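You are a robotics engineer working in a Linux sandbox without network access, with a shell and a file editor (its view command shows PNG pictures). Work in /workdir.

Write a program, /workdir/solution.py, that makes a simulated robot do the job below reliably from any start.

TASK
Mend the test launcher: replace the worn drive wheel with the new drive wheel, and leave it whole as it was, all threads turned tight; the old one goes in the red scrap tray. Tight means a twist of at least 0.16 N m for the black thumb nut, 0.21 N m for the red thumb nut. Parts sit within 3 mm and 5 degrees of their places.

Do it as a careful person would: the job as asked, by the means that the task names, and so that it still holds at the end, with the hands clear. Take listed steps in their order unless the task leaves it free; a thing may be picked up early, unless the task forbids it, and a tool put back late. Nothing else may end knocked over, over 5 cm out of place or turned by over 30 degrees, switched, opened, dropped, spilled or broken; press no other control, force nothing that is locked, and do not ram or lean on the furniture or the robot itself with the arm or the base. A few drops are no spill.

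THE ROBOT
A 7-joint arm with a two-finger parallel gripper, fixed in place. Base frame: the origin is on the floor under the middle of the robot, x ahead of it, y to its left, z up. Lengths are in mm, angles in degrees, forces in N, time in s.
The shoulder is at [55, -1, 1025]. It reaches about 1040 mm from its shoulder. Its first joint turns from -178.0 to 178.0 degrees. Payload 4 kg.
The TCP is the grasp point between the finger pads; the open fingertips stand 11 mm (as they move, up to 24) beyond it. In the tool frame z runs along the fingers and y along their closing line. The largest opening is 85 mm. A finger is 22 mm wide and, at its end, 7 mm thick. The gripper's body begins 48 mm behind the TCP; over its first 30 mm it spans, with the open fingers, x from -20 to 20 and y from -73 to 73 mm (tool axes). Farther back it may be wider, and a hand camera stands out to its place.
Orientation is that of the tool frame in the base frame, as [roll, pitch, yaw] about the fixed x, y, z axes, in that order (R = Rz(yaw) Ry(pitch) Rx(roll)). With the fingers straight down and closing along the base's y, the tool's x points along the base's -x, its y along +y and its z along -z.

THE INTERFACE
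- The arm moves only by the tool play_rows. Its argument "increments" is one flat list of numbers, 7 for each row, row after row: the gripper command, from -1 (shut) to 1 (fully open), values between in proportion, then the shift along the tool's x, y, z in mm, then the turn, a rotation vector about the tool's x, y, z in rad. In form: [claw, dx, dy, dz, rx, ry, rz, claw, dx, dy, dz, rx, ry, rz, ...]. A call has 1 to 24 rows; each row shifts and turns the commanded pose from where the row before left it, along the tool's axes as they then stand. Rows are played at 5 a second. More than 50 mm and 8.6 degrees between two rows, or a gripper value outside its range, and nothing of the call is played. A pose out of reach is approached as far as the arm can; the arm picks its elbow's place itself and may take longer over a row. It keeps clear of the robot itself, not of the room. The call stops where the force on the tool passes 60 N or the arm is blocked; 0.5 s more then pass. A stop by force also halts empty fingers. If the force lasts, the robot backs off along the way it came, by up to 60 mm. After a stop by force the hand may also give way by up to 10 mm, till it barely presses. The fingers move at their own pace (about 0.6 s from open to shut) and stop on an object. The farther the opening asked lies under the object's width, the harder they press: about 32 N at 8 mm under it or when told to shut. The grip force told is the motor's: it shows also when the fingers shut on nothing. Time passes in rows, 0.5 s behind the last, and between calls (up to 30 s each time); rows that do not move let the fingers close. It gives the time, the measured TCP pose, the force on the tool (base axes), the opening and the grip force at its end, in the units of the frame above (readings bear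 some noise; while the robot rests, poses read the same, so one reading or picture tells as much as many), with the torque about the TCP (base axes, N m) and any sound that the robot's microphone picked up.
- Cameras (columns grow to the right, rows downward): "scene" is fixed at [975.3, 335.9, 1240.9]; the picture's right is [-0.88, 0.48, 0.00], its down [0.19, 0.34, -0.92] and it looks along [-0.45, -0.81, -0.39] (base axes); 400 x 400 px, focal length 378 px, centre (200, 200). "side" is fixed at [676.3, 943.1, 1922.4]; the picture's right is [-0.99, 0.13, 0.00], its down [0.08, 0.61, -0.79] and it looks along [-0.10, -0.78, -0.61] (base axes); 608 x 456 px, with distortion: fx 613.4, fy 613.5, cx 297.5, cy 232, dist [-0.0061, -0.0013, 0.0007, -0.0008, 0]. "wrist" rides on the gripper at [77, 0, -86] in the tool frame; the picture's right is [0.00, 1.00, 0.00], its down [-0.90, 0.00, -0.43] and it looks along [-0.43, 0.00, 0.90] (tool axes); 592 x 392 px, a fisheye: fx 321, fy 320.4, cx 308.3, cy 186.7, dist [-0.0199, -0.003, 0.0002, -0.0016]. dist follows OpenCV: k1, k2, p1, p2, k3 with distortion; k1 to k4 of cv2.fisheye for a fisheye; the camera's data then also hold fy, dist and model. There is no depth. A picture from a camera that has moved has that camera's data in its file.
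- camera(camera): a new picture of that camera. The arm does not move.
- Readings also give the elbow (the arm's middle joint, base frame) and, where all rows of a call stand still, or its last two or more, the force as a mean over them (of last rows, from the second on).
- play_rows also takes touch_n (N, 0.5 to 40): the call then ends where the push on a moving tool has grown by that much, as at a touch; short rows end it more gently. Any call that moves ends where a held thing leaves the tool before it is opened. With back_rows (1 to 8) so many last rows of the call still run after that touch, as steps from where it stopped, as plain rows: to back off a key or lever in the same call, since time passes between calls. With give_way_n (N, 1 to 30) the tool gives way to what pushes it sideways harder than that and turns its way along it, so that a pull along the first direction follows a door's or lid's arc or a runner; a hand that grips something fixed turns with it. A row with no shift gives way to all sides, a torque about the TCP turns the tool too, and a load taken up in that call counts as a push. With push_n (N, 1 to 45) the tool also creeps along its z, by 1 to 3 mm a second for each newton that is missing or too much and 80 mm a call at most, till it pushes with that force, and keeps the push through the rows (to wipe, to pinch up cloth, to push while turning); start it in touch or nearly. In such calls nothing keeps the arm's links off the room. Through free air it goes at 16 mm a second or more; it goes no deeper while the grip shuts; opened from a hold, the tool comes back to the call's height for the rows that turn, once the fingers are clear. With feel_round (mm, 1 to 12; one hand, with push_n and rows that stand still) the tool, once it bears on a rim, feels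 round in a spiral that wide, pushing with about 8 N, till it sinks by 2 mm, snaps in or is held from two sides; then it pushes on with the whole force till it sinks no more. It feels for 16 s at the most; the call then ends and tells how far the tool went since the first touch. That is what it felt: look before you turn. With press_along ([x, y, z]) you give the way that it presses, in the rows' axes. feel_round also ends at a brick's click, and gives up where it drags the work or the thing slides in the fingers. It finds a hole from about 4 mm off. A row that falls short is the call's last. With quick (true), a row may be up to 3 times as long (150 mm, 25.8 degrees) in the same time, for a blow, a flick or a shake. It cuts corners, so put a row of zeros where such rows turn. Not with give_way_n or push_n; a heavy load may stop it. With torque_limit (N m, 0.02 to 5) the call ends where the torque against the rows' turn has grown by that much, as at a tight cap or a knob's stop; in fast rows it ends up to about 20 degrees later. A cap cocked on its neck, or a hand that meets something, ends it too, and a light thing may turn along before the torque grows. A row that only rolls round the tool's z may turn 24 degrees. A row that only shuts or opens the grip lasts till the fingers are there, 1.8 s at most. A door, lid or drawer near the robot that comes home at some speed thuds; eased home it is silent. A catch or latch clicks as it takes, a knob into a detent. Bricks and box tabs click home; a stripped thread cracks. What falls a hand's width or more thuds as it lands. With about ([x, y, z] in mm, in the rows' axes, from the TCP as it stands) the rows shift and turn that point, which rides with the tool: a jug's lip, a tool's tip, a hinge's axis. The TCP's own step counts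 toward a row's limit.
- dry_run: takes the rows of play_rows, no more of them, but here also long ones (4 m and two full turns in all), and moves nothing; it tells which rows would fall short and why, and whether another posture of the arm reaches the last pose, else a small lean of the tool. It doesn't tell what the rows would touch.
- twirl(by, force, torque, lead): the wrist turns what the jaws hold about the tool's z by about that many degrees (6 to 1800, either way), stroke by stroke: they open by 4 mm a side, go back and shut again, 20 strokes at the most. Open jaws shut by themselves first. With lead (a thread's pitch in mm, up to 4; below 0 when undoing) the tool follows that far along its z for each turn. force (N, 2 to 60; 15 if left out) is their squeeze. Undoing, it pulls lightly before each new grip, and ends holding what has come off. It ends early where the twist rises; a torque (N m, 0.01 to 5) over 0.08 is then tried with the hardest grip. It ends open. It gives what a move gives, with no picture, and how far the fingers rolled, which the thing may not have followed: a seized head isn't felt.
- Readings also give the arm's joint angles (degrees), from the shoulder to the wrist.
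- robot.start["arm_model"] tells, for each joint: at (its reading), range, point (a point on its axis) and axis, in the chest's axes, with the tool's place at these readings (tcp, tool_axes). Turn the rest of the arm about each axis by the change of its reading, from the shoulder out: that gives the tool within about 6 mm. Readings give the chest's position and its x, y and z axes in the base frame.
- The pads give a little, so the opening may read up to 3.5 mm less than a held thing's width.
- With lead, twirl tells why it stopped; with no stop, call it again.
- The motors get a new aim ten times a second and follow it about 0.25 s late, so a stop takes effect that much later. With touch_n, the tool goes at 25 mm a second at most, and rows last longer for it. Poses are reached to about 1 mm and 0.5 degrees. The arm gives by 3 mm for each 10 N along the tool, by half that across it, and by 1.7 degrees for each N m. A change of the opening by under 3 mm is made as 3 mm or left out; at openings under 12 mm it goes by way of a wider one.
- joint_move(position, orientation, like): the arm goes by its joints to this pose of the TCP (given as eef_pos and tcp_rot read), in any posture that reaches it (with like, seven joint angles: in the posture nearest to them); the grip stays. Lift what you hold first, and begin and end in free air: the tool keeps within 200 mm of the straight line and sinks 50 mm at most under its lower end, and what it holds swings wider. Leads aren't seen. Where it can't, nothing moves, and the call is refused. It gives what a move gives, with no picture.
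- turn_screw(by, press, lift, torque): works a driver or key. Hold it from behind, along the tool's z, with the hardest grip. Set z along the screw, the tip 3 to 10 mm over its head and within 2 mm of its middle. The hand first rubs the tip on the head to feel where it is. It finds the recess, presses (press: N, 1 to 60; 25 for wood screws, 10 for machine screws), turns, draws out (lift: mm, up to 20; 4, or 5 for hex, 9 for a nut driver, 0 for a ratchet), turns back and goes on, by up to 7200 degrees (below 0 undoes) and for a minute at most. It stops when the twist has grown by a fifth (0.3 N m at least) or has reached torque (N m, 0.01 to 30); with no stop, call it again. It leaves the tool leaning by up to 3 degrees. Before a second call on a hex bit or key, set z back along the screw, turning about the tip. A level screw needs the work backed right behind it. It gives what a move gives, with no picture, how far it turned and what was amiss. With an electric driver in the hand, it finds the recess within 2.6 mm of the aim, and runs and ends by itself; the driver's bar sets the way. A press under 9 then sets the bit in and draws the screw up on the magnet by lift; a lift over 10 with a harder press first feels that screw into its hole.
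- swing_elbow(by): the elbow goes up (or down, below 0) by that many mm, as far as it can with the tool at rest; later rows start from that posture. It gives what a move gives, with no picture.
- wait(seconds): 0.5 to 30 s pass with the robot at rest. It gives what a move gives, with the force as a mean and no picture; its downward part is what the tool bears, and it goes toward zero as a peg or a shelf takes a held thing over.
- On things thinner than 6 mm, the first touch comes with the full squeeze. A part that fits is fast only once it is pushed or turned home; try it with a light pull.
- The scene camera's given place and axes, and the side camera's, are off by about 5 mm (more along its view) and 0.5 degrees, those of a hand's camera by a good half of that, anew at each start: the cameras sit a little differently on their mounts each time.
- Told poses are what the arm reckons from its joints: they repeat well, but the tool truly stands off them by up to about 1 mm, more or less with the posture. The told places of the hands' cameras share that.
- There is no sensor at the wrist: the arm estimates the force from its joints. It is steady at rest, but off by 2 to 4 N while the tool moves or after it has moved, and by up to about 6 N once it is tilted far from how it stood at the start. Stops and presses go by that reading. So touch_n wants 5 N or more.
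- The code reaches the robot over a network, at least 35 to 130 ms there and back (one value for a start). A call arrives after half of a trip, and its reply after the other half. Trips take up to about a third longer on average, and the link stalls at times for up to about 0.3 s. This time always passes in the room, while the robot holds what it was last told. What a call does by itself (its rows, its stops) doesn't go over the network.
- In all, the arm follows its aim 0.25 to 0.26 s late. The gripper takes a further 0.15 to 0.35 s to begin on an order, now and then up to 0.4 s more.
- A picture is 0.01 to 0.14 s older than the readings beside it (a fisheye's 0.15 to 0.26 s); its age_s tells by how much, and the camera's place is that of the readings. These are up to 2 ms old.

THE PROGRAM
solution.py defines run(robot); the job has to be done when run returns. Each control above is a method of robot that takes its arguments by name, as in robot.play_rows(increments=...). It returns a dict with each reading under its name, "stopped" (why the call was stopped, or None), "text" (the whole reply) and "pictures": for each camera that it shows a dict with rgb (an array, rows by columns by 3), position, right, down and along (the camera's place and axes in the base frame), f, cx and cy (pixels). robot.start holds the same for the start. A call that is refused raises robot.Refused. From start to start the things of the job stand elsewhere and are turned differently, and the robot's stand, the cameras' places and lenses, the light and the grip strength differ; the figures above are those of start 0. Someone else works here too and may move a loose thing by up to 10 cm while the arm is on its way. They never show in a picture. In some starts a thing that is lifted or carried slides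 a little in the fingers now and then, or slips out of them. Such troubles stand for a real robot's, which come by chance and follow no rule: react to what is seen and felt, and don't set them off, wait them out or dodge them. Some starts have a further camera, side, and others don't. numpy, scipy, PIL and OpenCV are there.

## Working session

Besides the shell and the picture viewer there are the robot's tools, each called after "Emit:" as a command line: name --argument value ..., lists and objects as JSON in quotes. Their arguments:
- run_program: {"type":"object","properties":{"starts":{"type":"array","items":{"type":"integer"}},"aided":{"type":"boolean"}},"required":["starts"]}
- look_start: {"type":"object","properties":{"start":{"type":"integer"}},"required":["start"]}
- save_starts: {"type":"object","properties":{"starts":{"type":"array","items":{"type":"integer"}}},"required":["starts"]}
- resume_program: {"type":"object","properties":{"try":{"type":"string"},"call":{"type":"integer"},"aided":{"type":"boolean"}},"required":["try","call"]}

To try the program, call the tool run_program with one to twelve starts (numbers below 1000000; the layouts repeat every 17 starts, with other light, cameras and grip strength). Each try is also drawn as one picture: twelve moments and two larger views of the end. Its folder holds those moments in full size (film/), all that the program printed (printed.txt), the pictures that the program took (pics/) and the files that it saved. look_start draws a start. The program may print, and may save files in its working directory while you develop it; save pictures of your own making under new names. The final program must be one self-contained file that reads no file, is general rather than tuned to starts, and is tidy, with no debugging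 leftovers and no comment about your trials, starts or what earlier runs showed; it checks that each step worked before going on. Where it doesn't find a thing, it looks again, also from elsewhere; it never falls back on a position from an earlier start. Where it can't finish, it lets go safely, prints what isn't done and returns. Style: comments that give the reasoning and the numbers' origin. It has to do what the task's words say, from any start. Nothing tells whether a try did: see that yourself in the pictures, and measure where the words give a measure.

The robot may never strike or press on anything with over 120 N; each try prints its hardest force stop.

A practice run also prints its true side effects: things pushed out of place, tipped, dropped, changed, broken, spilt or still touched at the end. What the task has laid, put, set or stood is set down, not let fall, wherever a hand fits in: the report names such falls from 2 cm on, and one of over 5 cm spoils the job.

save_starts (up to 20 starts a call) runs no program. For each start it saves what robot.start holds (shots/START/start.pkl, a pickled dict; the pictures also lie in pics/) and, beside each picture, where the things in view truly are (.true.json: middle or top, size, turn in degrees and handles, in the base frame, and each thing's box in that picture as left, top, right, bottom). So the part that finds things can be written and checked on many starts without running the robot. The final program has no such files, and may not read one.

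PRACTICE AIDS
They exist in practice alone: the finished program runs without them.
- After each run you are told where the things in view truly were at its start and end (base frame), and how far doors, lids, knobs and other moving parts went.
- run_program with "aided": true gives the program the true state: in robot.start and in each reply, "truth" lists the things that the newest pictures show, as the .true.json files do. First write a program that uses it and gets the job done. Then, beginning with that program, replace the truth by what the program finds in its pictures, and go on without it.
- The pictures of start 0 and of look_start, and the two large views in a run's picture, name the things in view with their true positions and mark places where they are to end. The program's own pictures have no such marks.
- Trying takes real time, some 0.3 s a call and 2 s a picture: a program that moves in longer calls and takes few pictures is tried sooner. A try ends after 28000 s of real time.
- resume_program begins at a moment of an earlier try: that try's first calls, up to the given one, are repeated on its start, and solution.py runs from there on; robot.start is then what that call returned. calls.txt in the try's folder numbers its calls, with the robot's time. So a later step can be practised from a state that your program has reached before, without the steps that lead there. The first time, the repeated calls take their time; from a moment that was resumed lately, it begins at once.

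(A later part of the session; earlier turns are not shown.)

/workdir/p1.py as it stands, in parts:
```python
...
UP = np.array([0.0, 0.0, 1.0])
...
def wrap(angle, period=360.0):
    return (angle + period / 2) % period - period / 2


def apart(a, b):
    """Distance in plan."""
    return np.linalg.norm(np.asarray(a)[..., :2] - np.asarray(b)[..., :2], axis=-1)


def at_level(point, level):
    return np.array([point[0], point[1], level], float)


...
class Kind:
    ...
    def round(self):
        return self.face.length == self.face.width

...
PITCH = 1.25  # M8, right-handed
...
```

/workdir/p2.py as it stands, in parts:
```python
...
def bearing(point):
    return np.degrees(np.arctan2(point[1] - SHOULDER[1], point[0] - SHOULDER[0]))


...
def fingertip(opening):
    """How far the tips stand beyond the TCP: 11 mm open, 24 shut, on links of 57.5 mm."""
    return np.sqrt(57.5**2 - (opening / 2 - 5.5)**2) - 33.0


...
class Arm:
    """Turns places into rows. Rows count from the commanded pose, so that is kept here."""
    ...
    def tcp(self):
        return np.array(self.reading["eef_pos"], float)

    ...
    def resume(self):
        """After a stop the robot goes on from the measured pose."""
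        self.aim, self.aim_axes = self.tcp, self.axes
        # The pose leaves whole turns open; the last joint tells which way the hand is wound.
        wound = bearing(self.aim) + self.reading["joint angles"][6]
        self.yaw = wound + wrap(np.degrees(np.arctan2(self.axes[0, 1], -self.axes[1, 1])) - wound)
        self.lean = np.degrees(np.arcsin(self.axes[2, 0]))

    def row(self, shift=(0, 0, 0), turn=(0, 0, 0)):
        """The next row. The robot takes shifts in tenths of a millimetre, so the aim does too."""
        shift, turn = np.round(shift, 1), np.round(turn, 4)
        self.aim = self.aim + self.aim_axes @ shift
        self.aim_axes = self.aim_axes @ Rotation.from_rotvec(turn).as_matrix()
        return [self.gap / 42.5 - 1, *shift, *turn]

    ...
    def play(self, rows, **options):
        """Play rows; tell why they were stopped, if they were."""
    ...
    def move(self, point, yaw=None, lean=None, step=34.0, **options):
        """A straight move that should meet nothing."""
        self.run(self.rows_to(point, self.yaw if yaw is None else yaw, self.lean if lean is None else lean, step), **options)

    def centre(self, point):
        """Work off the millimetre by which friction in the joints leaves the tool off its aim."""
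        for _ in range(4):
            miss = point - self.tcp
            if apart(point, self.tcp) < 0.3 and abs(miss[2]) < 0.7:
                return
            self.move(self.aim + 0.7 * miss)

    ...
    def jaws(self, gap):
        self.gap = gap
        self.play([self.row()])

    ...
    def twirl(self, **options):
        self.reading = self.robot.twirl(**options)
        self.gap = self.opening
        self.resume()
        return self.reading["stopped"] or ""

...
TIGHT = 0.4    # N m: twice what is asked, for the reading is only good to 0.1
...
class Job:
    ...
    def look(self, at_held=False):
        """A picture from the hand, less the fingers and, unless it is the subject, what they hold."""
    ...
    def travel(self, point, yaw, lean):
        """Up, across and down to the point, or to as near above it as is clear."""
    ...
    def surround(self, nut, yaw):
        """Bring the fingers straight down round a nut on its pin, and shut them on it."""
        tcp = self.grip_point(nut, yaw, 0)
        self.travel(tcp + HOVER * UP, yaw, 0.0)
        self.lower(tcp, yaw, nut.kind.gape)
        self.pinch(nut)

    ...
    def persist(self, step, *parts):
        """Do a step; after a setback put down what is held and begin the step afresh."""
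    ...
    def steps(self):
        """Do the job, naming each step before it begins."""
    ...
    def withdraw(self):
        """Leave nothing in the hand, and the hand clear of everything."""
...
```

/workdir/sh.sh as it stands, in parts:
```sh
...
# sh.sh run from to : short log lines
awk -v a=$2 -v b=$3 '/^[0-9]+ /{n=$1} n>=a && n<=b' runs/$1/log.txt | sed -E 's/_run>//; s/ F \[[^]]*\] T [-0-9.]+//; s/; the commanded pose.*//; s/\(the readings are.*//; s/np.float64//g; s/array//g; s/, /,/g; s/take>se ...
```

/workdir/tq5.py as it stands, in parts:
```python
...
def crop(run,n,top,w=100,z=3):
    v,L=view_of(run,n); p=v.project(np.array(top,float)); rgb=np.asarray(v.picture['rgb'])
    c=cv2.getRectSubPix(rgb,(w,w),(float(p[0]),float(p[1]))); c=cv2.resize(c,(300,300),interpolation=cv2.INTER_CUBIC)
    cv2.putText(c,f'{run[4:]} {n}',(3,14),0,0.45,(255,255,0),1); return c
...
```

```bash
cd /workdir && ls runs/031_start117 runs/031_start117/pics; awk '/^[0-9]+ /' runs/031_start117/log.txt | sed -n '8,20p;48,76p' | sed -E 's/_run>//; s/; the commanded pose.*//; s/, /,/g; s/ el \[[^]]*\]//' | cut -c1-150
```

```text
runs/031_start117:
calls.txt
film
film.png
log.txt
pics
printed.txt
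solution.py
truth_002.pkl
truth_005.pkl
truth_013.pkl
truth_075.pkl
truth_079.pkl
truth_087.pkl
truth_149.pkl

runs/031_start117/pics:
603_scene.json
603_scene.png
606_wrist.json
606_wrist.png
614_wrist.json
614_wrist.png
676_wrist.json
676_wrist.png
680_wrist.json
680_wrist.png
689_wrist.json
689_wrist.png
751_wrist.json
751_wrist.png
8 t1239 curve>centre 1  p [523.1,-311.0,909.6] r [-180,0,-64] F [-1,-2,0] T 0.02 j [-26,40,14,74,-10,66,-22] op 42.1  
9 t1239 curve>centre 1  p [522.8,-311.2,908.2] r [-180,0,-64] F [-1,-1,0] T -0.1 j [-26,40,14,74,-10,66,-22] op 42.1  
10 t1241 curve 7  p [523.1,-310.3,883.5] r [-180,0,-64] F [0,-1,2] T 0.06 j [-26,42,14,77,-10,63,-22] op 42.1  
11 t1242 curve>centre 1  p [522.8,-311.2,882.8] r [-180,0,-64] F [-1,-1,2] T 0.1 j [-27,42,14,77,-10,63,-22] op 42.5  
12 t1243 curve>jaws 1  p [523.5,-310.7,882.9] r [-180,0,-64] F [0,-1,1] T -0.09 j [-27,42,14,77,-11,63,-22] op 30.0  
13 camera curve><lambda>
14 t1244 curve 1  p [523.5,-310.7,882.9] r [-180,0,-62] F [2,-2,1] T -0.17 j [-27,42,13,77,-10,62,-21] op 30.0  
15 t1245 curve 1  p [523.5,-310.7,882.9] r [-180,0,-60] F [0,-2,2] T -0.16 j [-27,42,13,77,-10,62,-19] op 30.0  
16 t1246 curve 1  p [523.5,-310.7,882.9] r [-180,0,-58] F [0,-1,1] T 0.05 j [-27,42,12,77,-10,62,-17] op 30.0  
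17 t1246 curve 1  p [523.5,-310.8,882.9] r [-180,0,-56] F [1,-1,1] T 0.2 j [-28,42,12,77,-9,62,-15] op 30.0  
18 t1247 curve 1  p [523.4,-310.8,882.9] r [-180,0,-54] F [0,1,2] T -0.16 j [-28,42,11,77,-9,62,-14] op 30.0  
19 t1248 curve 1  p [523.4,-310.8,882.8] r [-180,0,-52] F [0,0,2] T -0.06 j [-28,42,11,77,-8,62,-12] op 30.0  
20 t1249 curve 1  p [523.4,-310.8,882.8] r [-180,0,-50] F [2,0,2] T -0.01 j [-28,42,10,77,-8,62,-10] op 30.0  
48 t1269 curve 1  p [523.4,-310.9,882.8] r [-180,0,-38] F [-2,0,1] T 0.01 j [-30,42,7,76,-6,62,1] op 30.0  
49 t1270 curve 1  p [523.4,-310.9,882.7] r [-180,0,-40] F [-1,0,1] T 0.02 j [-30,42,8,76,-6,62,-1] op 30.0  
50 t1271 curve 1  p [523.4,-310.9,882.7] r [-180,0,-42] F [-1,0,1] T -0.02 j [-29,42,8,76,-6,62,-3] op 30.0  
51 t1272 curve 1  p [523.4,-310.9,882.7] r [-180,0,-44] F [-3,-1,2] T -0.06 j [-29,42,9,76,-7,62,-5] op 30.0  
52 t1272 curve 1  p [523.4,-310.8,882.7] r [-180,0,-46] F [-1,-3,0] T -0.08 j [-29,42,9,76,-7,62,-6] op 30.0  
53 t1273 curve 1  p [523.4,-310.8,882.6] r [-180,0,-48] F [0,0,0] T 0.08 j [-29,42,10,76,-8,62,-8] op 30.0  
54 t1274 curve 1  p [523.5,-310.8,882.7] r [-180,0,-50] F [1,0,1] T 0.06 j [-28,42,10,76,-8,62,-10] op 30.0  
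55 t1274 curve 1  p [523.5,-310.8,882.7] r [-180,0,-51] F [0,1,0] T 0.17 j [-28,42,11,76,-8,62,-11] op 30.0  
56 t1276 curve 1  p [523.5,-310.8,882.7] r [180,0,-54] F [0,0,1] T 0.3 j [-28,42,11,76,-9,63,-13] op 30.0  
57 t1277 curve 1  p [523.5,-310.7,882.7] r [-180,0,-56] F [2,-2,1] T 0.33 j [-28,42,12,77,-9,62,-15] op 30.0  
58 t1277 curve 1  p [523.5,-310.7,882.7] r [-180,0,-57] F [1,-2,1] T -0.09 j [-27,42,12,77,-9,62,-16] op 30.0  
59 t1278 curve 1  p [523.4,-310.6,882.8] r [-180,0,-59] F [1,-1,2] T -0.1 j [-27,42,13,77,-10,62,-18] op 30.0  
60 t1279 curve 1  p [523.5,-310.6,882.8] r [-180,0,-61] F [-2,-1,2] T -0.02 j [-27,42,13,77,-10,62,-20] op 30.0  
61 t1280 curve 1  p [523.5,-310.6,882.8] r [-180,0,-63] F [1,-2,2] T 0.24 j [-26,42,14,77,-11,62,-21] op 30.0  
62 t1280 curve 1  p [523.4,-310.5,882.8] r [-180,0,-65] F [1,-1,1] T 0.19 j [-26,42,14,77,-11,62,-23] op 30.0  
63 t1281 curve 1  p [523.5,-310.6,882.9] r [-180,0,-67] F [0,2,0] T 0.34 j [-26,42,15,77,-11,62,-25] op 30.0  
64 t1282 curve 1  p [523.4,-310.4,882.9] r [-180,0,-69] F [0,1,1] T 0.28 j [-26,42,15,77,-12,63,-26] op 30.0  
65 t1283 curve 1  p [523.5,-310.8,882.9] r [-179,0,-71] F [0,1,2] T 0.16 j [-26,42,16,77,-12,63,-28] op 29.6  
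66 t1284 curve 1  p [523.4,-310.4,882.9] r [-179,0,-73] F [2,0,2] T 0.22 j [-25,42,16,77,-13,62,-30] op 29.6  
67 t1284 curve 1  p [523.5,-310.3,883.0] r [-180,0,-76] F [1,1,2] T 0.08 j [-25,42,17,77,-13,63,-32] op 29.6  
68 t1285 curve 1  p [523.6,-310.8,883.0] r [-180,0,-77] F [2,0,2] T 0.13 j [-25,42,17,77,-13,63,-33] op 29.2  
69 t1286 curve 1  p [523.6,-310.5,883.1] r [-179,0,-79] F [3,0,2] T 0.22 j [-24,42,18,77,-14,63,-35] op 29.2  
70 t1286 curve 1  p [523.6,-310.3,883.2] r [-180,0,-82] F [0,1,1] T -0.08 j [-24,42,18,77,-14,63,-37] op 28.9  
71 t1287 curve 1  p [523.6,-310.6,883.3] r [-179,0,-84] F [2,1,2] T -0.17 j [-24,42,19,77,-15,63,-39] op 28.5  
72 t1288 curve 1  p [523.7,-310.5,883.4] r [-180,0,-86] F [2,2,2] T -0.1 j [-24,42,19,77,-15,63,-41] op 28.1  
73 t1289 curve 1  p [523.5,-310.8,883.6] r [-180,0,-87] F [2,1,2] T 0.05 j [-24,42,20,77,-15,63,-42] op 28.1  
74 t1291 curve>jaws 1  p [523.8,-310.6,882.5] r [-179,0,-88] F [-1,0,2] T -0.05 j [-23,42,20,77,-15,63,-42] op 42.1  
75 camera curve><lambda>
76 t1292 curve 1  p [522.7,-310.6,912.6] r [-180,0,-88] F [-1,-1,2] T -0.05 j [-23,40,20,75,-15,67,-43] op 42.1  
```

```bash
cd /workdir && python3 - <<'E'
from PIL import Image
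ims=[Image.open('runs/031_start117/pics/%s_wrist.png'%n).convert('RGB') for n in ('606','614','676','689')]
W=Image.new('RGB',(1200,900))
for i,im in enumerate(ims):
    box=(228,170,388,290) if i==0 else (208,215,408,365)
    W.paste(im.crop(box).resize((600,450),Image.LANCZOS),(600*(i%2),450*(i//2)))
W.save('v/m.png')
E
sed -n 1,8p runs/031_start117/printed.txt | cut -c1-100; awk '/^[0-9]+ /' runs/029_start117/log.txt | sed -n '440,470p' | sed -E 's/_run>//; s/; the commanded pose.*//; s/, /,/g; s/ el \[[^]]*\]//; s/ j \[[^]]*\]//' | cut -c1-190
```

```text
[array([ 523., -311.,  871.]), array([ 382., -453.,  871.])]
before grip -155.0
after grip -155.0 30.0 35.8 in reply -155.0
1 1/-154/-0.17 4/-152/-0.16 6/-150/0.05 8/-148/0.20 10/-146/-0.16 12/-144/-0.06 14/-142/-0.01 16/-14
-1 46/-110/0.03 44/-112/0.10 42/-114/0.09 40/-116/0.07 38/-118/0.07 36/-120/0.11 34/-122/0.05 32/-12
open -156.0
before grip -157.0
after grip -157.0 28.5 36.0 in reply -157.0
440 t905 fasten>tighten>stroke 16 {'torque_limit': 0.45} p [523.9,-311.1,888.9] r [-180,0,-124] F [-3,2,3] T 0.07 op 28.1  
441 t909 fasten>tighten>stroke 16  p [524.2,-311.8,889.9] r [180,0,56] F [-2,0,1] T -0.13 op 42.1  
442 t914 fasten>tighten>stroke 16 {'torque_limit': 0.45} p [524.0,-311.2,888.6] r [-180,0,-124] F [-3,1,2] T 0.03 op 27.7  
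443 t918 fasten>tighten>stroke 16  p [524.2,-311.4,888.4] r [180,0,56] F [-1,-1,2] T -0.06 op 42.1  
444 t922 fasten>tighten>stroke 16 {'torque_limit': 0.45} p [523.7,-311.6,888.1] r [-180,0,-124] F [-4,3,1] T 0.05 op 27.7  
445 t926 fasten>tighten>stroke 16  p [524.4,-311.6,887.7] r [180,0,56] F [0,0,2] T -0.05 op 42.1  
446 t930 fasten>tighten>stroke 16 {'torque_limit': 0.45} p [523.6,-311.4,887.9] r [180,0,-124] F [-4,2,2] T 0.03 op 27.7  
447 t934 fasten>tighten>stroke 16  p [524.0,-312.5,886.9] r [-180,0,56] F [-1,0,0] T -0.08 op 42.1  
448 t938 fasten>tighten>stroke 16 {'torque_limit': 0.45} p [524.0,-311.2,887.0] r [180,0,-124] F [-5,1,2] T 0.03 op 27.7  
449 t942 fasten>tighten>stroke 16  p [524.2,-311.6,886.9] r [180,0,56] F [-1,0,2] T -0.13 op 42.1  
450 t947 fasten>tighten>stroke 16 {'torque_limit': 0.45} p [523.9,-311.5,885.8] r [180,0,-124] F [-5,1,2] T 0.02 op 27.7  
451 t951 fasten>tighten>stroke 16  p [524.1,-312.0,886.1] r [180,0,56] F [-1,0,2] T 0.02 op 42.1  
452 t956 fasten>tighten>stroke 16 {'torque_limit': 0.45} p [523.8,-311.5,885.1] r [180,0,-124] F [-4,1,3] T -0.04 op 27.7  
453 t960 fasten>tighten>stroke 16  p [524.3,-312.3,886.0] r [180,0,56] F [-1,0,1] T 0.0 op 42.1  
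454 t964 fasten>tighten>stroke 16 {'torque_limit': 0.45} p [524.1,-311.1,884.9] r [180,0,-124] F [-4,0,2] T 0.0 op 27.7  
455 t968 fasten>tighten>stroke 16  p [524.2,-312.2,885.3] r [180,0,56] F [0,-1,1] T -0.05 op 42.1  
456 t972 fasten>tighten>stroke 16 {'torque_limit': 0.45} p [523.6,-311.7,884.5] r [180,0,-124] F [-4,0,3] T 0.07 op 27.7  
457 t976 fasten>tighten>stroke 16  p [524.5,-311.8,884.8] r [180,0,56] F [-1,1,2] T -0.05 op 42.1  
458 t980 fasten>tighten>stroke 16 {'torque_limit': 0.45} p [524.2,-311.1,883.4] r [180,0,-124] F [-3,2,2] T 0.05 op 27.7  
459 t984 fasten>tighten>stroke 16  p [524.3,-312.2,883.4] r [180,0,56] F [-1,-1,2] T 0.08 op 42.1  
460 t985 fasten>tighten>jaws 1  p [524.7,-311.9,883.6] r [180,0,56] F [-1,-1,1] T 0.02 op 42.1  
461 t988 fasten>tighten 13  p [524.3,-311.8,884.1] r [-180,0,-34] F [0,-1,1] T -0.03 op 42.1  
462 t1007 fasten>tighten>twirl twirl {'by': 720,'force': 30,'torque': 0.4,'lead': 1.25} p [524.0,-311.4,883.5] r [180,0,-173] F [0,-2,1] T -0.11 op 42.1 the twist at the wrist rose to the to
463 t1019 fasten>tighten>twirl twirl {'by': 90,'force': 30,'torque': 0.4,'lead': 1.25} p [524.3,-311.5,883.5] r [180,0,-177] F [0,-1,2] T -0.01 op 42.1 the twist at the wrist rose to the tor
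464 t1019 fasten 1  p [523.8,-311.5,908.0] r [180,0,-177] F [0,-1,1] T -0.07 op 42.1  
465 t1021 fasten>touch>jaws 1  p [523.7,-311.5,908.4] r [180,0,-177] F [1,-1,1] T -0.11 op 0.0  
466 t1022 fasten>touch 1  p [524.0,-311.4,907.0] r [180,0,-177] F [0,-1,1] T -0.04 op 0.0  
467 t1024 fasten>touch>feel_down 13 {'touch_n': 7} p [524.1,-311.9,894.6] r [180,0,-177] F [1,0,3] T 0.07 op 0.0 stopped in row 10: the force on the tool changed by as much as was asked
468 t1025 fasten>touch 1  p [524.0,-311.6,914.6] r [180,0,-177] F [0,0,-1] T -0.15 op 0.0  
469 t1026 fasten>touch>jaws 1  p [523.9,-311.4,914.6] r [180,0,-177] F [0,0,-1] T -0.12 op 85.0  
470 t1030 fasten>put_on>take>seize>travel 9  p [269.7,-439.3,838.0] r [-180,0,-180] F [0,0,2] T 0.05 op 85.0  
```

View /workdir/v/m.png

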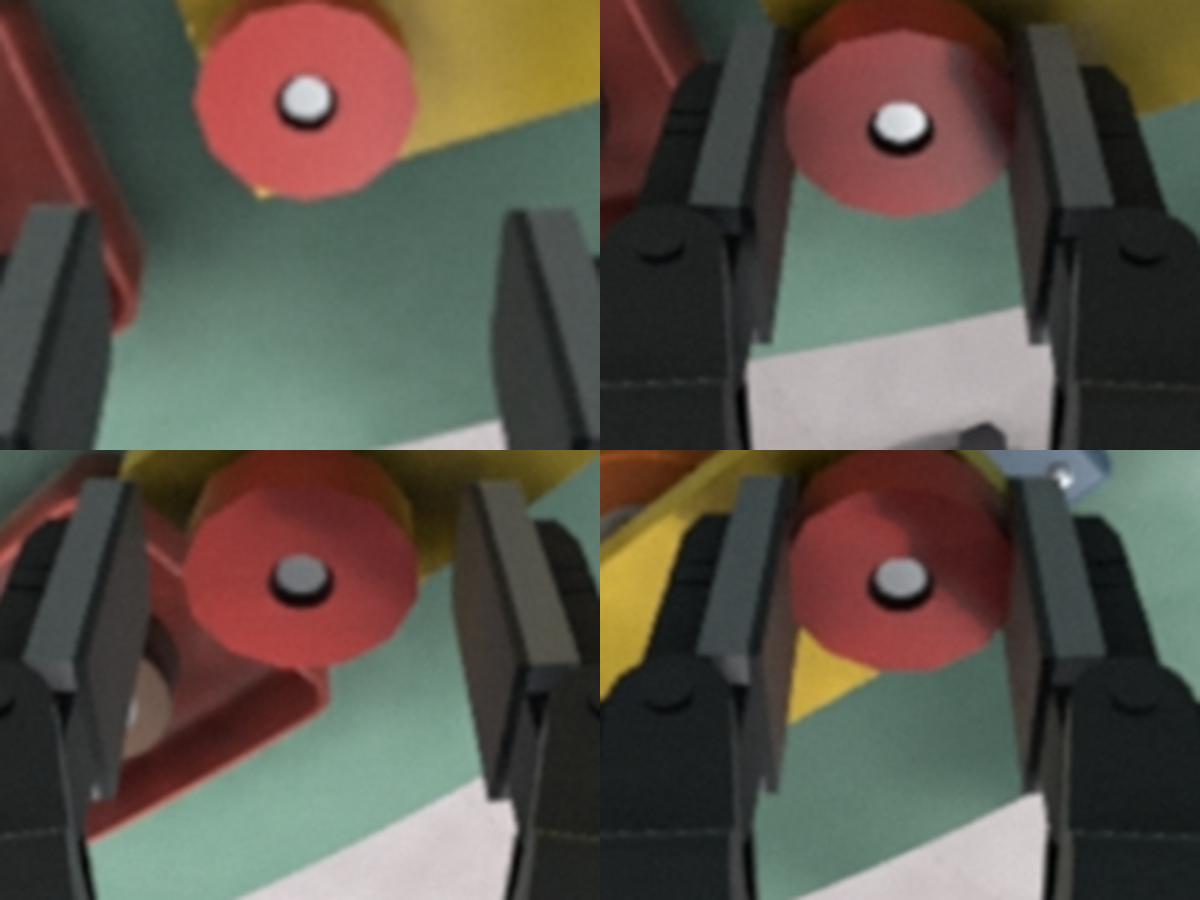

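```bash
cd /workdir && cat > e8.py <<'E'

def true_yaw(r, at):
    ts = [t for t in r.get('truth', []) if 'nut' in t['name'] and apart(t['centre'], at) < 5]
    return ts[0]['yaw'] if ts else None
def _run(robot):
    arm = Arm(robot); arm.gap = 42.0
    top = arm.tcp.copy()
    robot.camera(camera='wrist')
    Y = lambda: true_yaw(arm.reading, top)
    home = bearing(top)
    def twirls():
        out = []
        for by in (720, 90, 90):
            s = arm.twirl(by=by, force=30, torque=TIGHT, lead=PITCH)
            out.append((arm.reading['fingers rolled'], 'rose' in s, Y()))
        print('twirl', out)
    def roll(deg):
        arm.yaw += deg
        arm.play([arm.row(turn=(0, 0, -np.radians(deg)))])
    def sweep(way, n, step=3):
        out = []
        for i in range(n):
            roll(way * step)
            out.append('%d/%.2f' % (Y(), arm.reading['wrist_torque'][2]))
        print('sweep', way, arm.opening, ' '.join(out))
    twirls()
    arm.jaws(42.0); arm.move(at_level(top, arm.aim[2]), home, 0.0); arm.centre(at_level(top, 883.2))
    out = []
    for k in range(8):
        arm.jaws(0.0); out.append((round(wrap(arm.reading['tcp_rot'][2] - Y(), 30)), arm.opening, Y())); arm.jaws(42.0); roll(5)
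    print('grips', out)
    for k in range(5):
        arm.jaws(42.0); arm.move(at_level(top, arm.aim[2]), home, 0.0)
        arm.jaws(0.0); print('grip', arm.opening, round(wrap(arm.reading['tcp_rot'][2] - Y(), 30)))
        sweep(1, 14)
        if k < 2:
            sweep(-1, 16); sweep(1, 16)
        arm.jaws(42.0); arm.move(at_level(top, arm.aim[2]), home + 7 * k, 0.0)
        twirls()
    arm.jaws(42.0); arm.move(arm.aim + 30 * UP)
E
cat p1.py p2.py dev.py e8.py > solution.py; python3 -c "import ast;ast.parse(open('solution.py').read())"
```

```text
(no output)
```

Emit:
resume_program --try "029_start117" --call 461 --aided true

```text
start 117: the program ran to its end; ended at 1381 s after 206 calls; force stops 0; side effects: none; picture: runs/032_start117/film.png
truly, at the start (base frame, mm): wheel guard middle [453.0, -382.0, 860.0], turned -135.0 degrees; drive wheel middle [482.0, -353.0, 814.0], turned -135.0 degrees; drive wheel middle [145.0, -535.0, 751.0], turned -95.0 degrees; black thumb nut middle [482.0, -353.0, 833.0], turned -135.0 degrees; red thumb nut middle [523.0, -311.0, 863.0], turned -135.0 degrees; red thumb nut middle [382.0, -453.0, 863.0], turned -135.0 degrees; worn drive wheel middle [424.0, -411.0, 814.0], turned -135.0 degrees; red scrap tray top [587.0, -177.0, 743.0], turned -135.0 degrees
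truly, at the end (base frame, mm): wheel guard middle [454.0, -382.0, 860.0], turned -135.0 degrees; drive wheel middle [482.0, -353.0, 814.0], turned -135.0 degrees; drive wheel middle [424.0, -411.0, 814.0], turned -65.0 degrees; black thumb nut middle [482.0, -353.0, 833.0], turned -134.0 degrees; red thumb nut middle [523.0, -311.0, 863.0], turned -157.0 degrees; black thumb nut middle [424.0, -411.0, 833.0], turned -176.0 degrees; red thumb nut middle [270.0, -439.0, 747.0], turned -128.0 degrees; worn drive wheel middle [586.0, -176.0, 755.0], turned -165.0 degrees; red scrap tray top [587.0, -177.0, 743.0], turned -135.0 degrees; scrap tray middle [587.0, -177.0, 755.0], turned -135.0 degrees; leaflet middle [744.0, -523.0, 873.0], turned -146.0 degrees; used cork middle [724.0, -27.0, 753.0], turned 15.0 degrees; used frame middle [822.0, -117.0, 757.0], turned -85.0 degrees; used frame middle [749.0, -20.0, 757.0], turned 15.0 degrees; used cork middle [820.0, -91.0, 753.0], turned -85.0 degrees
twirl [(165.0, True, -150.0), (1.0, True, -152.0), (1.0, True, -153.0)]
grips [(-1, 28.9, -153.0), (4, 29.2, -153.0), (9, 29.6, -153.0), (14, 30.0, -153.0), (-11, 30.0, -153.0), (-6, 29.6, -153.0), (-1, 29.2, -153.0), (4, 28.5, -153.0)]
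grip 28.9 -1
sweep 1 28.5 -150/-0.42 -147/-0.22 -144/-0.28 -141/-0.11 -138/-0.23 -134/0.06 -131/-0.03 -128/-0.01 -125/-0.18 -122/-0.23 -119/-0.02 -116/-0.12 -112/-0.11 -109/0.02
sweep -1 27.7 -109/0.15 -112/-0.05 -115/-0.13 -119/-0.09 -121/-0.08 -125/0.04 -127/-0.01 -130/-0.18 -133/-0.07 -136/0.10 -138/0.14 -141/0.09 -144/0.34 -146/0.26 -149/0.28 -151/0.47
sweep 1 27.7 -150/-0.53 -147/-0.50 -144/-0.25 -141/-0.06 -138/-0.23 -135/-0.18 -132/-0.01 -129/-0.03 -126/-0.02 -123/-0.05 -120/0.04 -117/-0.04 -114/-0.06 -111/-0.10 -108/-0.23 -105/-0.02
twirl [(54.0, True, -150.0), (1.0, True, -152.0), (10.0, True, -164.0)]
grip 30.0 10
sweep 1 28.1 -164/-0.45 -164/-0.43 -164/-0.42 -163/-0.46 -163/-0.13 -163/-0.09 -163/-0.21 -163/-0.04 -163/-0.32 -163/-0.47 -161/-0.60 -158/-0.49 -155/-0.40 -152/-0.39
sweep -1 29.6 -152/0.38 -154/0.51 -156/0.68 -159/0.79 -161/0.51 -164/0.57 -166/0.43 -166/0.72 -166/0.69 -167/0.51 -167/0.43 -167/0.24 -167/0.33 -167/0.27 -168/0.27 -168/0.32
sweep 1 28.1 -167/-0.24 -167/-0.46 -167/-0.26 -166/-0.18 -166/-0.22 -166/-0.28 -166/-0.27 -166/-0.21 -166/0.12 -166/-0.12 -166/-0.50 -164/-0.71 -161/-0.62 -158/-0.24 -155/-0.53 -152/-0.34
twirl [(2.0, True, -153.0), (1.0, True, -156.0), (1.0, True, -159.0)]
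grip 29.6 5
sweep 1 27.7 -159/-0.45 -158/-0.52 -158/-0.14 -158/-0.25 -157/-0.24 -157/-0.29 -157/-0.04 -157/-0.24 -157/-0.16 -157/-0.10 -157/0.09 -157/-0.50 -154/-0.44 -151/-0.46
twirl [(17.0, True, -156.0), (1.0, True, -161.0), (1.0, True, -163.0)]
grip 29.6 9
sweep 1 28.1 -162/-0.57 -162/-0.30 -162/-0.38 -162/-0.39 -161/-0.32 -161/-0.18 -161/-0.07 -161/-0.10 -161/0.02 -161/-0.34 -160/-0.60 -158/-0.53 -155/-0.45 -152/-0.43
twirl [(22.0, True, -154.0), (1.0, True, -155.0), (1.0, True, -158.0)]
grip 29.2 4
sweep 1 29.6 -156/-0.67 -153/-0.23 -151/-0.34 -147/-0.35 -145/-0.11 -142/-0.23 -138/0.00 -135/-0.01 -132/-0.13 -129/0.09 -126/-0.02 -123/-0.01 -120/-0.03 -117/-0.24
twirl [(21.0, True, -150.0), (1.0, True, -154.0), (1.0, True, -157.0)]
```

```bash
cd /workdir
cat > e6.py <<'E'

def true_yaw(r, at):
    ts = [t for t in r.get('truth', []) if 'nut' in t['name'] and apart(t['centre'], at) < 5]
    return ts[0]['yaw'] if ts else None
def breakaway(job, nut):
    arm = job.arm
    job.travel(nut.top + 60 * UP, bearing(nut.top), 0.0); job.look()
    arm.jaws(50.0)
    y0 = true_yaw(arm.reading, nut.top)
    near = bearing(nut.top) - 20
    job.surround(nut, near + wrap(y0 + 22.5 - near, 45))
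    out, op = [], arm.opening
    for i in range(16):
        arm.yaw += 2
        arm.play([arm.row(turn=(0, 0, -np.radians(2)))])
        out.append((wrap(true_yaw(arm.reading, nut.top) - y0, 90), -arm.reading['wrist_torque'][2]))
    a = np.array(out)
    first = a[(a[:, 0] >= 1) & (a[:, 0] <= 8), 1]
    print('BREAK', nut.name, 'yaw', y0, 'open', op, 'grip', arm.reading['finger_force'], 'first 8 deg %.2f' % first.mean(), ' '.join('%d/%.2f' % o for o in out))
    arm.jaws(42.0); arm.move(arm.aim + 30 * UP)
def _run(robot):
    job = Job(robot)
    for step in job.steps(): pass
    for nut in job.red_nuts: breakaway(job, nut)
    for part in (*job.red_nuts, job.guard): job.persist(job.remove, part)
    for nut in job.black_nuts: breakaway(job, nut)
    job.withdraw()
E
cat p1.py p2.py dev.py e6.py > solution.py; python3 -c "import ast;ast.parse(open('solution.py').read())"
```

```text
(no output)
```

Emit:
run_program --starts '[117,113,120,104]' --aided true

```text
start 117: the program ran to its end; ended at 1625 s after 757 calls; force stops 0; side effects: none; picture: runs/033_start117/film.png
truly, at the start (base frame, mm): wheel guard middle [453.0, -382.0, 860.0], turned -135.0 degrees; drive wheel middle [482.0, -353.0, 814.0], turned -135.0 degrees; drive wheel middle [145.0, -535.0, 751.0], turned -95.0 degrees; black thumb nut middle [482.0, -353.0, 833.0], turned -135.0 degrees; red thumb nut middle [523.0, -311.0, 863.0], turned -135.0 degrees; red thumb nut middle [382.0, -453.0, 863.0], turned -135.0 degrees; worn drive wheel middle [424.0, -411.0, 814.0], turned -135.0 degrees; red scrap tray top [587.0, -177.0, 743.0], turned -135.0 degrees
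truly, at the end (base frame, mm): wheel guard middle [361.0, -295.0, 752.0], turned -135.0 degrees; drive wheel middle [482.0, -353.0, 814.0], turned -135.0 degrees; drive wheel middle [423.0, -411.0, 814.0], turned -65.0 degrees; black thumb nut middle [482.0, -353.0, 833.0], turned -103.0 degrees; red thumb nut middle [625.0, -303.0, 747.0], turned -112.0 degrees; black thumb nut middle [424.0, -411.0, 833.0], turned -140.0 degrees; red thumb nut middle [272.0, -441.0, 747.0], turned -109.0 degrees; worn drive wheel middle [587.0, -177.0, 755.0], turned -165.0 degrees; red scrap tray top [587.0, -177.0, 743.0], turned -135.0 degrees; leaflet middle [744.0, -523.0, 873.0], turned -146.0 degrees; scrap tray middle [587.0, -177.0, 755.0], turned -135.0 degrees
BREAK red nut yaw -152.0 open 27.7 grip 35.6 first 8 deg 0.01 2/0.07 4/0.06 6/0.12 8/-0.21 10/-0.00 12/-0.01 14/0.02 16/0.07 18/-0.08 20/-0.11 22/-0.00 24/-0.05 26/0.04 28/0.03 30/0.11 32/0.03
BREAK red nut yaw -163.0 open 27.7 grip 36.2 first 8 deg 0.09 1/0.41 3/-0.05 5/0.14 7/-0.13 9/0.05 10/0.16 13/0.13 15/0.12 17/0.01 19/-0.18 21/0.15 23/-0.16 25/0.01 27/-0.18 29/-0.05 31/-0.02
BREAK black nut yaw -135.0 open 27.7 grip 35.8 first 8 deg 0.27 2/0.35 4/0.18 5/0.20 7/0.34 9/0.28 12/0.27 14/0.11 15/0.10 17/0.06 20/0.13 22/0.09 24/0.11 26/-0.03 28/0.08 30/-0.00 32/0.01
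BREAK black nut yaw -172.0 open 27.7 grip 36.3 first 8 deg 0.22 1/0.20 3/0.15 5/0.22 7/0.30 9/0.20 11/0.32 13/0.26 15/0.17 17/0.22 19/0.02 22/0.09 23/0.09 26/0.14 28/0.03 30/0.12 32/-0.02

start 113: the program ran to its end; ended at 1740 s after 796 calls; force stops 0; side effects: none; picture: runs/033_start113/film.png
truly, at the start (base frame, mm): wheel guard middle [523.0, -453.0, 860.0], turned -135.0 degrees; drive wheel middle [552.0, -424.0, 814.0], turned -135.0 degrees; drive wheel middle [357.0, -475.0, 751.0], turned 130.0 degrees; red thumb nut middle [594.0, -382.0, 863.0], turned -135.0 degrees; red thumb nut middle [452.0, -523.0, 863.0], turned -135.0 degrees; worn drive wheel middle [494.0, -482.0, 814.0], turned -135.0 degrees; red scrap tray top [658.0, -248.0, 743.0], turned -135.0 degrees; scrap tray middle [658.0, -248.0, 755.0], turned -135.0 degrees
truly, at the end (base frame, mm): wheel guard middle [423.0, -369.0, 752.0], turned -135.0 degrees; drive wheel middle [552.0, -424.0, 814.0], turned -135.0 degrees; drive wheel middle [494.0, -481.0, 814.0], turned 129.0 degrees; black thumb nut middle [552.0, -424.0, 833.0], turned -103.0 degrees; red thumb nut middle [343.0, -515.0, 747.0], turned -69.0 degrees; black thumb nut middle [494.0, -482.0, 833.0], turned -128.0 degrees; red thumb nut middle [372.0, -585.0, 747.0], turned 145.0 degrees; worn drive wheel middle [658.0, -249.0, 755.0], turned -165.0 degrees; red scrap tray top [658.0, -248.0, 743.0], turned -135.0 degrees; leaflet middle [635.0, -747.0, 873.0], turned -153.0 degrees; scrap tray middle [658.0, -248.0, 755.0], turned -135.0 degrees
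BREAK red nut yaw -108.0 open 27.7 grip 44.5 first 8 deg 0.14 1/0.16 3/0.21 5/0.09 7/0.10 9/0.03 11/-0.15 13/0.01 15/-0.16 17/-0.06 19/0.17 21/-0.06 23/-0.18 25/-0.17 27/0.05 30/-0.06 32/-0.02
BREAK red nut yaw 160.0 open 27.7 grip 44.8 first 8 deg 0.22 1/0.25 2/0.34 4/0.24 6/0.25 8/0.02 10/-0.08 12/-0.06 14/0.11 16/0.10 18/0.16 20/-0.13 23/-0.28 25/-0.07 27/-0.10 29/-0.00 31/-0.14
BREAK black nut yaw -135.0 open 27.7 grip 44.8 first 8 deg 0.14 2/0.12 4/0.19 6/0.13 7/0.12 9/0.13 11/0.13 14/0.14 16/0.17 18/0.17 20/0.17 22/0.07 24/0.07 26/0.11 28/-0.05 30/-0.07 32/-0.10
BREAK black nut yaw -159.0 open 27.7 grip 45.0 first 8 deg 0.10 1/0.08 3/-0.01 5/0.22 7/0.12 9/0.03 11/-0.04 13/0.15 15/0.07 17/-0.07 19/0.08 21/0.06 23/-0.08 25/-0.12 27/-0.12 29/-0.08 31/0.04

start 120: the program ran to its end; ended at 1668 s after 776 calls; force stops 0; side effects: none; picture: runs/033_start120/film.png
truly, at the start (base frame, mm): wheel guard middle [523.0, -382.0, 860.0], turned -135.0 degrees; drive wheel middle [552.0, -353.0, 814.0], turned -135.0 degrees; drive wheel middle [353.0, -525.0, 751.0], turned 78.0 degrees; black thumb nut middle [552.0, -353.0, 833.0], turned -135.0 degrees; red thumb nut middle [594.0, -311.0, 863.0], turned -135.0 degrees; black thumb nut middle [494.0, -411.0, 833.0], turned -135.0 degrees; red thumb nut middle [452.0, -453.0, 863.0], turned -135.0 degrees; worn drive wheel middle [494.0, -411.0, 814.0], turned -135.0 degrees; red scrap tray top [658.0, -177.0, 743.0], turned -135.0 degrees
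truly, at the end (base frame, mm): wheel guard middle [414.0, -311.0, 752.0], turned -135.0 degrees; drive wheel middle [552.0, -353.0, 814.0], turned -135.0 degrees; drive wheel middle [494.0, -411.0, 814.0], turned 138.0 degrees; black thumb nut middle [552.0, -353.0, 833.0], turned -102.0 degrees; red thumb nut middle [531.0, -174.0, 747.0], turned 106.0 degrees; black thumb nut middle [494.0, -411.0, 833.0], turned -102.0 degrees; red thumb nut middle [355.0, -467.0, 747.0], turned -109.0 degrees; worn drive wheel middle [658.0, -176.0, 755.0], turned 165.0 degrees; red scrap tray top [658.0, -177.0, 743.0], turned -135.0 degrees; leaflet middle [603.0, -578.0, 873.0], turned -126.0 degrees; scrap tray middle [658.0, -177.0, 755.0], turned -135.0 degrees
BREAK red nut yaw 126.0 open 27.5 grip 41.6 first 8 deg -0.18 1/0.03 3/-0.14 5/-0.25 8/-0.35 9/-0.19 12/-0.41 14/-0.20 16/-0.14 18/-0.10 20/-0.07 22/-0.00 24/-0.00 26/0.01 28/-0.08 30/-0.16 32/-0.14
BREAK red nut yaw -164.0 open 27.5 grip 41.8 first 8 deg 0.29 1/0.34 3/0.39 5/0.29 7/0.16 9/0.37 11/0.17 13/0.15 15/-0.09 17/0.02 19/-0.11 21/-0.26 23/-0.10 25/-0.16 27/-0.11 29/-0.05 31/-0.04
BREAK black nut yaw -134.0 open 27.5 grip 41.1 first 8 deg 0.23 1/0.27 3/0.27 6/0.18 7/0.22 9/0.20 12/0.16 13/0.16 16/0.08 18/-0.01 20/0.05 22/-0.00 24/0.01 26/-0.01 28/-0.10 30/-0.11 32/-0.08
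BREAK black nut yaw -134.0 open 27.5 grip 41.4 first 8 deg 0.06 1/0.15 3/0.10 5/-0.01 7/-0.02 9/-0.00 11/-0.03 13/-0.08 16/-0.11 17/-0.03 20/-0.03 22/-0.04 24/-0.04 26/0.02 27/0.05 30/0.06 32/0.09

start 104: the program ran to its end; ended at 1690 s after 795 calls; force stops 0; side effects: none; picture: runs/033_start104/film.png
truly, at the start (base frame, mm): wheel guard middle [488.0, -488.0, 860.0], turned -135.0 degrees; drive wheel middle [517.0, -459.0, 814.0], turned -135.0 degrees; drive wheel middle [281.0, -554.0, 751.0], turned 163.0 degrees; red thumb nut middle [559.0, -417.0, 863.0], turned -135.0 degrees; black thumb nut middle [459.0, -517.0, 833.0], turned -135.0 degrees; red thumb nut middle [417.0, -559.0, 863.0], turned -135.0 degrees; worn drive wheel middle [459.0, -517.0, 814.0], turned -135.0 degrees; red scrap tray top [634.0, -383.0, 747.0], turned 135.0 degrees
truly, at the end (base frame, mm): wheel guard middle [403.0, -392.0, 752.0], turned -135.0 degrees; drive wheel middle [517.0, -459.0, 814.0], turned -135.0 degrees; drive wheel middle [459.0, -517.0, 814.0], turned 163.0 degrees; black thumb nut middle [517.0, -459.0, 833.0], turned -103.0 degrees; red thumb nut middle [547.0, -284.0, 747.0], turned -112.0 degrees; black thumb nut middle [459.0, -517.0, 833.0], turned -39.0 degrees; red thumb nut middle [319.0, -580.0, 747.0], turned -96.0 degrees; worn drive wheel middle [635.0, -383.0, 759.0], turned -120.0 degrees; red scrap tray top [634.0, -383.0, 747.0], turned 135.0 degrees; scrap tray middle [635.0, -382.0, 759.0], turned 135.0 degrees; leaflet middle [774.0, -605.0, 873.0], turned -152.0 degrees
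BREAK red nut yaw -152.0 open 27.6 grip 36.1 first 8 deg 0.20 2/0.28 4/0.17 6/0.26 8/0.09 10/0.06 12/-0.03 14/-0.21 16/-0.13 18/-0.14 20/-0.01 22/0.12 24/-0.01 26/0.02 28/-0.02 30/0.03 32/-0.03
BREAK red nut yaw -150.0 open 27.6 grip 35.7 first 8 deg 0.15 1/0.35 3/0.17 5/0.17 7/0.06 8/-0.02 10/0.07 12/-0.02 15/0.19 17/-0.05 19/0.04 21/0.04 23/0.04 25/0.13 27/-0.11 29/-0.10 31/-0.01
BREAK black nut yaw -135.0 open 27.6 grip 36.0 first 8 deg 0.18 1/0.28 3/0.13 5/0.14 7/0.19 10/0.18 11/0.10 14/0.07 15/-0.02 18/0.11 19/0.06 22/0.05 24/0.04 26/-0.01 28/-0.02 30/-0.06 32/-0.03
BREAK black nut yaw -70.0 open 27.6 grip 35.9 first 8 deg 0.15 1/0.25 3/0.17 5/0.14 7/0.04 9/0.16 11/0.14 13/0.19 15/0.15 17/0.21 19/0.10 21/0.06 23/0.03 25/0.02 27/0.12 29/0.01 31/-0.03
```

```bash
cd /workdir && for s in 117 113 120 104; do echo == $s; grep "## twirl" runs/033_start$s/log.txt | awk '{printf "%s/%s ", $(NF-1), $NF}'; echo; grep -n "breakaway>travel" runs/033_start$s/log.txt | awk '{print $1}' | tr '\n' ' '; echo; done
cat > e9.py <<'E'

def true_yaw(r, at):
    ts = [t for t in r.get('truth', []) if 'nut' in t['name'] and apart(t['centre'], at) < 5]
    return ts[0]['yaw'] if ts else None
def curve(robot, arm, top):
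    tcp = top + (fingertip(29.6) - 12) * UP
    arm.move(at_level(arm.aim, 940)); arm.gap = 42.0
    arm.move(at_level(top, 940), bearing(top), 0.0)
    y0 = true_yaw(robot.camera(camera='wrist'), top)
    Y = lambda: wrap(true_yaw(arm.reading, top) - y0, 180)
    near = bearing(top) + 20
    arm.move(tcp + 26 * UP, near + wrap(y0 + 22.5 - near, 45)); arm.centre(tcp + 26 * UP); arm.move(tcp, step=4); arm.centre(tcp)
    arm.jaws(0.0)
    print('NUT', top, y0, 'open', arm.opening, arm.reading['finger_force'])
    def sweep(step, n, rows=1):
        out = []
        for i in range(n):
            arm.yaw += step
            arm.play([arm.row(turn=(0, 0, -np.radians(step / rows))) for _ in range(rows)])
            out.append('%d/%.2f' % (Y(), abs(step) / -step * arm.reading['wrist_torque'][2]) + ('/%.1f' % arm.opening) * (abs(step) > 5) + ' CRACK' * ('crack' in arm.reading['text']))
        print(' ', step, ' '.join(out))
    sweep(0.3, 12)
    sweep(-10, 10, 4)
    arm.jaws(42.0); y = y0 + Y()
    arm.move(arm.aim, near - 40 + wrap(y + 22.5 - near + 40, 45)); arm.jaws(0.0)
    sweep(2, 26, 8)
    arm.jaws(42.0); arm.move(arm.aim + 30 * UP)
def _run(robot):
    arm = Arm(robot)
    arm.move(at_level(arm.aim, 1000), lean=15.0)
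    seen = {}
    for cam in ('wrist', 'scene'):
        for t in robot.camera(camera=cam)['truth']:
            if 'nut' in t['name'] and t['centre'][2] > 800: seen[tuple(t['centre'])] = t
    reds = [c for c in seen if c[2] > 850]
    for c in sorted(reds or seen, key=lambda t: -t[0]): curve(robot, arm, np.array(c) + 7.5 * UP)
E
cat p1.py p2.py dev.py e9.py > solution.py; python3 -c "import ast;ast.parse(open('solution.py').read())"
```

```text
== 117
190.0/4 1.0/2 23.0/2 1.0/2 164.0/3 1.0/2 209.0/4 1.0/2 
582:511 616:542 775:691 776:692 811:724 812:725 
== 113
157.0/3 1.0/2 22.0/2 2.0/2 171.0/4 1.0/2 193.0/4 1.0/2 
614:541 650:574 817:731 818:732 854:765 855:766 
== 120
203.0/4 1.0/2 1.0/2 22.0/2 157.0/3 1.0/2 158.0/3 1.0/2 
589:517 624:549 792:707 793:708 831:743 832:744 
== 104
150.0/3 1.0/2 22.0/2 1.0/2 154.0/3 1.0/2 183.0/4 1.0/2 
613:541 651:576 813:728 814:729 848:760 849:761 
```

Emit:
resume_program --try "033_start117" --call 510 --aided true

```text
start 117: the program ran to its end; ended at 1398 s after 133 calls; force stops 0; side effects: none; picture: runs/034_start117/film.png
truly, at the start (base frame, mm): wheel guard middle [453.0, -382.0, 860.0], turned -135.0 degrees; drive wheel middle [482.0, -353.0, 814.0], turned -135.0 degrees; drive wheel middle [145.0, -535.0, 751.0], turned -95.0 degrees; black thumb nut middle [482.0, -353.0, 833.0], turned -135.0 degrees; red thumb nut middle [523.0, -311.0, 863.0], turned -135.0 degrees; red thumb nut middle [382.0, -453.0, 863.0], turned -135.0 degrees; worn drive wheel middle [424.0, -411.0, 814.0], turned -135.0 degrees; red scrap tray top [587.0, -177.0, 743.0], turned -135.0 degrees
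truly, at the end (base frame, mm): wheel guard middle [454.0, -382.0, 860.0], turned -135.0 degrees; drive wheel middle [482.0, -353.0, 814.0], turned -135.0 degrees; drive wheel middle [423.0, -411.0, 814.0], turned -65.0 degrees; black thumb nut middle [482.0, -353.0, 833.0], turned -135.0 degrees; red thumb nut middle [523.0, -311.0, 863.0], turned -130.0 degrees; black thumb nut middle [424.0, -411.0, 833.0], turned -172.0 degrees; red thumb nut middle [382.0, -453.0, 864.0], turned -128.0 degrees; worn drive wheel middle [587.0, -177.0, 755.0], turned -165.0 degrees; red scrap tray top [587.0, -177.0, 743.0], turned -135.0 degrees; leaflet middle [744.0, -523.0, 873.0], turned -146.0 degrees; scrap tray middle [587.0, -177.0, 755.0], turned -135.0 degrees
NUT [ 523.  -311.   870.5] -152.0 open 27.7 36.0
  0.3 0/0.06 0/-0.03 1/0.25 1/0.14 1/-0.02 1/0.27 2/0.17 2/0.34 2/0.29 2/0.19 3/0.03 3/0.14
  -10 -6/0.30/27.7 -14/0.80/27.7 -23/0.61/28.1 -27/0.16/28.9 -28/0.35/29.6 -28/0.32/29.6 -28/-0.03/28.9 -28/0.62/28.1 -29/0.35/29.2 -29/0.20/30.0
  2 -29/0.34 -28/0.91 -26/0.43 -25/0.78 -23/0.47 -21/0.57 -19/0.37 -17/0.28 -16/0.54 -14/0.50 -12/0.62 -10/0.42 -7/0.49 -5/0.44 -3/0.17 0/0.34 2/0.18 5/-0.00 7/0.03 10/0.03 12/-0.02 14/0.13 16/0.15 18/0.07 20/0.16 22/0.07
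NUT [ 382.  -453.   870.5] -163.0 open 27.7 35.7
  0.3 0/-0.13 0/0.23 0/0.26 0/0.11 0/0.15 1/0.21 1/0.13 1/0.34 1/0.31 1/0.12 2/0.49 2/0.30
  -10 -4/0.40/28.1 -13/0.74/28.1 -13/0.45/29.6 -14/0.13/30.0 -14/0.23/29.6 -14/0.00/28.1 -15/0.46/28.9 -15/0.41/29.6 -15/0.25/30.0 -15/0.15/29.2
  2 -15/0.51 -14/0.51 -12/0.42 -11/0.30 -9/0.27 -7/0.31 -5/0.66 -3/0.54 -1/0.15 1/0.26 3/0.32 5/0.39 8/0.22 10/0.32 12/0.11 15/0.38 17/-0.17 19/-0.26 21/-0.04 23/0.13 26/-0.08 27/-0.00 29/-0.08 31/0.07 33/0.09 35/0.02
```

Emit:
resume_program --try "033_start120" --call 706 --aided true

```text
start 120: the program ran to its end; ended at 1809 s after 137 calls; force stops 0; side effects: none; picture: runs/035_start120/film.png
truly, at the start (base frame, mm): wheel guard middle [523.0, -382.0, 860.0], turned -135.0 degrees; drive wheel middle [552.0, -353.0, 814.0], turned -135.0 degrees; drive wheel middle [353.0, -525.0, 751.0], turned 78.0 degrees; black thumb nut middle [552.0, -353.0, 833.0], turned -135.0 degrees; red thumb nut middle [594.0, -311.0, 863.0], turned -135.0 degrees; black thumb nut middle [494.0, -411.0, 833.0], turned -135.0 degrees; red thumb nut middle [452.0, -453.0, 863.0], turned -135.0 degrees; worn drive wheel middle [494.0, -411.0, 814.0], turned -135.0 degrees; red scrap tray top [658.0, -177.0, 743.0], turned -135.0 degrees
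truly, at the end (base frame, mm): wheel guard middle [414.0, -311.0, 752.0], turned -135.0 degrees; drive wheel middle [552.0, -353.0, 814.0], turned -135.0 degrees; drive wheel middle [494.0, -411.0, 814.0], turned 138.0 degrees; black thumb nut middle [552.0, -353.0, 833.0], turned -84.0 degrees; red thumb nut middle [531.0, -174.0, 747.0], turned 106.0 degrees; black thumb nut middle [494.0, -411.0, 833.0], turned -83.0 degrees; red thumb nut middle [355.0, -467.0, 747.0], turned -109.0 degrees; worn drive wheel middle [658.0, -176.0, 755.0], turned 165.0 degrees; red scrap tray top [658.0, -177.0, 743.0], turned -135.0 degrees; leaflet middle [603.0, -578.0, 873.0], turned -126.0 degrees; scrap tray middle [658.0, -177.0, 755.0], turned -135.0 degrees
NUT [ 552.  -353.   840.5] -134.0 open 27.5 41.9
  0.3 0/-0.08 0/0.13 0/0.12 0/0.18 0/0.20 1/0.20 1/0.17 2/0.18 2/0.16 2/0.17 2/0.17 2/0.16
  -10 -1/0.96/28.5 -1/0.67/29.6 -1/0.52/30.1 -1/0.12/29.1 -1/0.54/27.5 -1/0.82/29.1 -1/0.64/30.1 -1/0.31/29.6 -1/0.06/28.5 -1/0.80/28.5
  2 0/0.26 2/0.22 4/0.18 6/0.08 7/0.03 10/0.09 11/0.12 14/0.05 16/0.08 17/0.10 19/0.04 21/-0.05 24/-0.06 25/-0.04 28/-0.09 29/-0.10 31/-0.03 33/-0.04 35/-0.03 37/-0.02 40/-0.05 41/-0.09 43/-0.05 45/-0.05 47/0.01 50/-0.05
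NUT [ 494.  -411.   840.5] -134.0 open 27.5 41.7
  0.3 0/-0.12 0/0.09 0/0.09 0/0.22 0/0.22 1/0.22 1/0.22 1/0.22 1/0.21 2/0.22 2/0.19 2/0.19
  -10 -1/0.95/28.5 -1/0.66/29.6 -1/0.47/30.1 -1/0.21/29.1 -1/0.57/27.5 -1/0.71/29.1 -1/0.45/30.1 -1/0.29/29.6 0/0.05/28.5 -1/0.86/28.5
  2 0/0.05 2/0.09 4/0.12 6/0.14 8/0.07 10/0.02 12/-0.10 14/-0.11 16/-0.01 18/-0.07 20/-0.10 22/-0.11 24/0.01 26/-0.06 28/-0.11 30/-0.10 32/-0.09 35/-0.16 36/-0.21 39/-0.04 41/-0.15 43/-0.13 45/-0.04 47/-0.05 49/-0.21 51/-0.21
```

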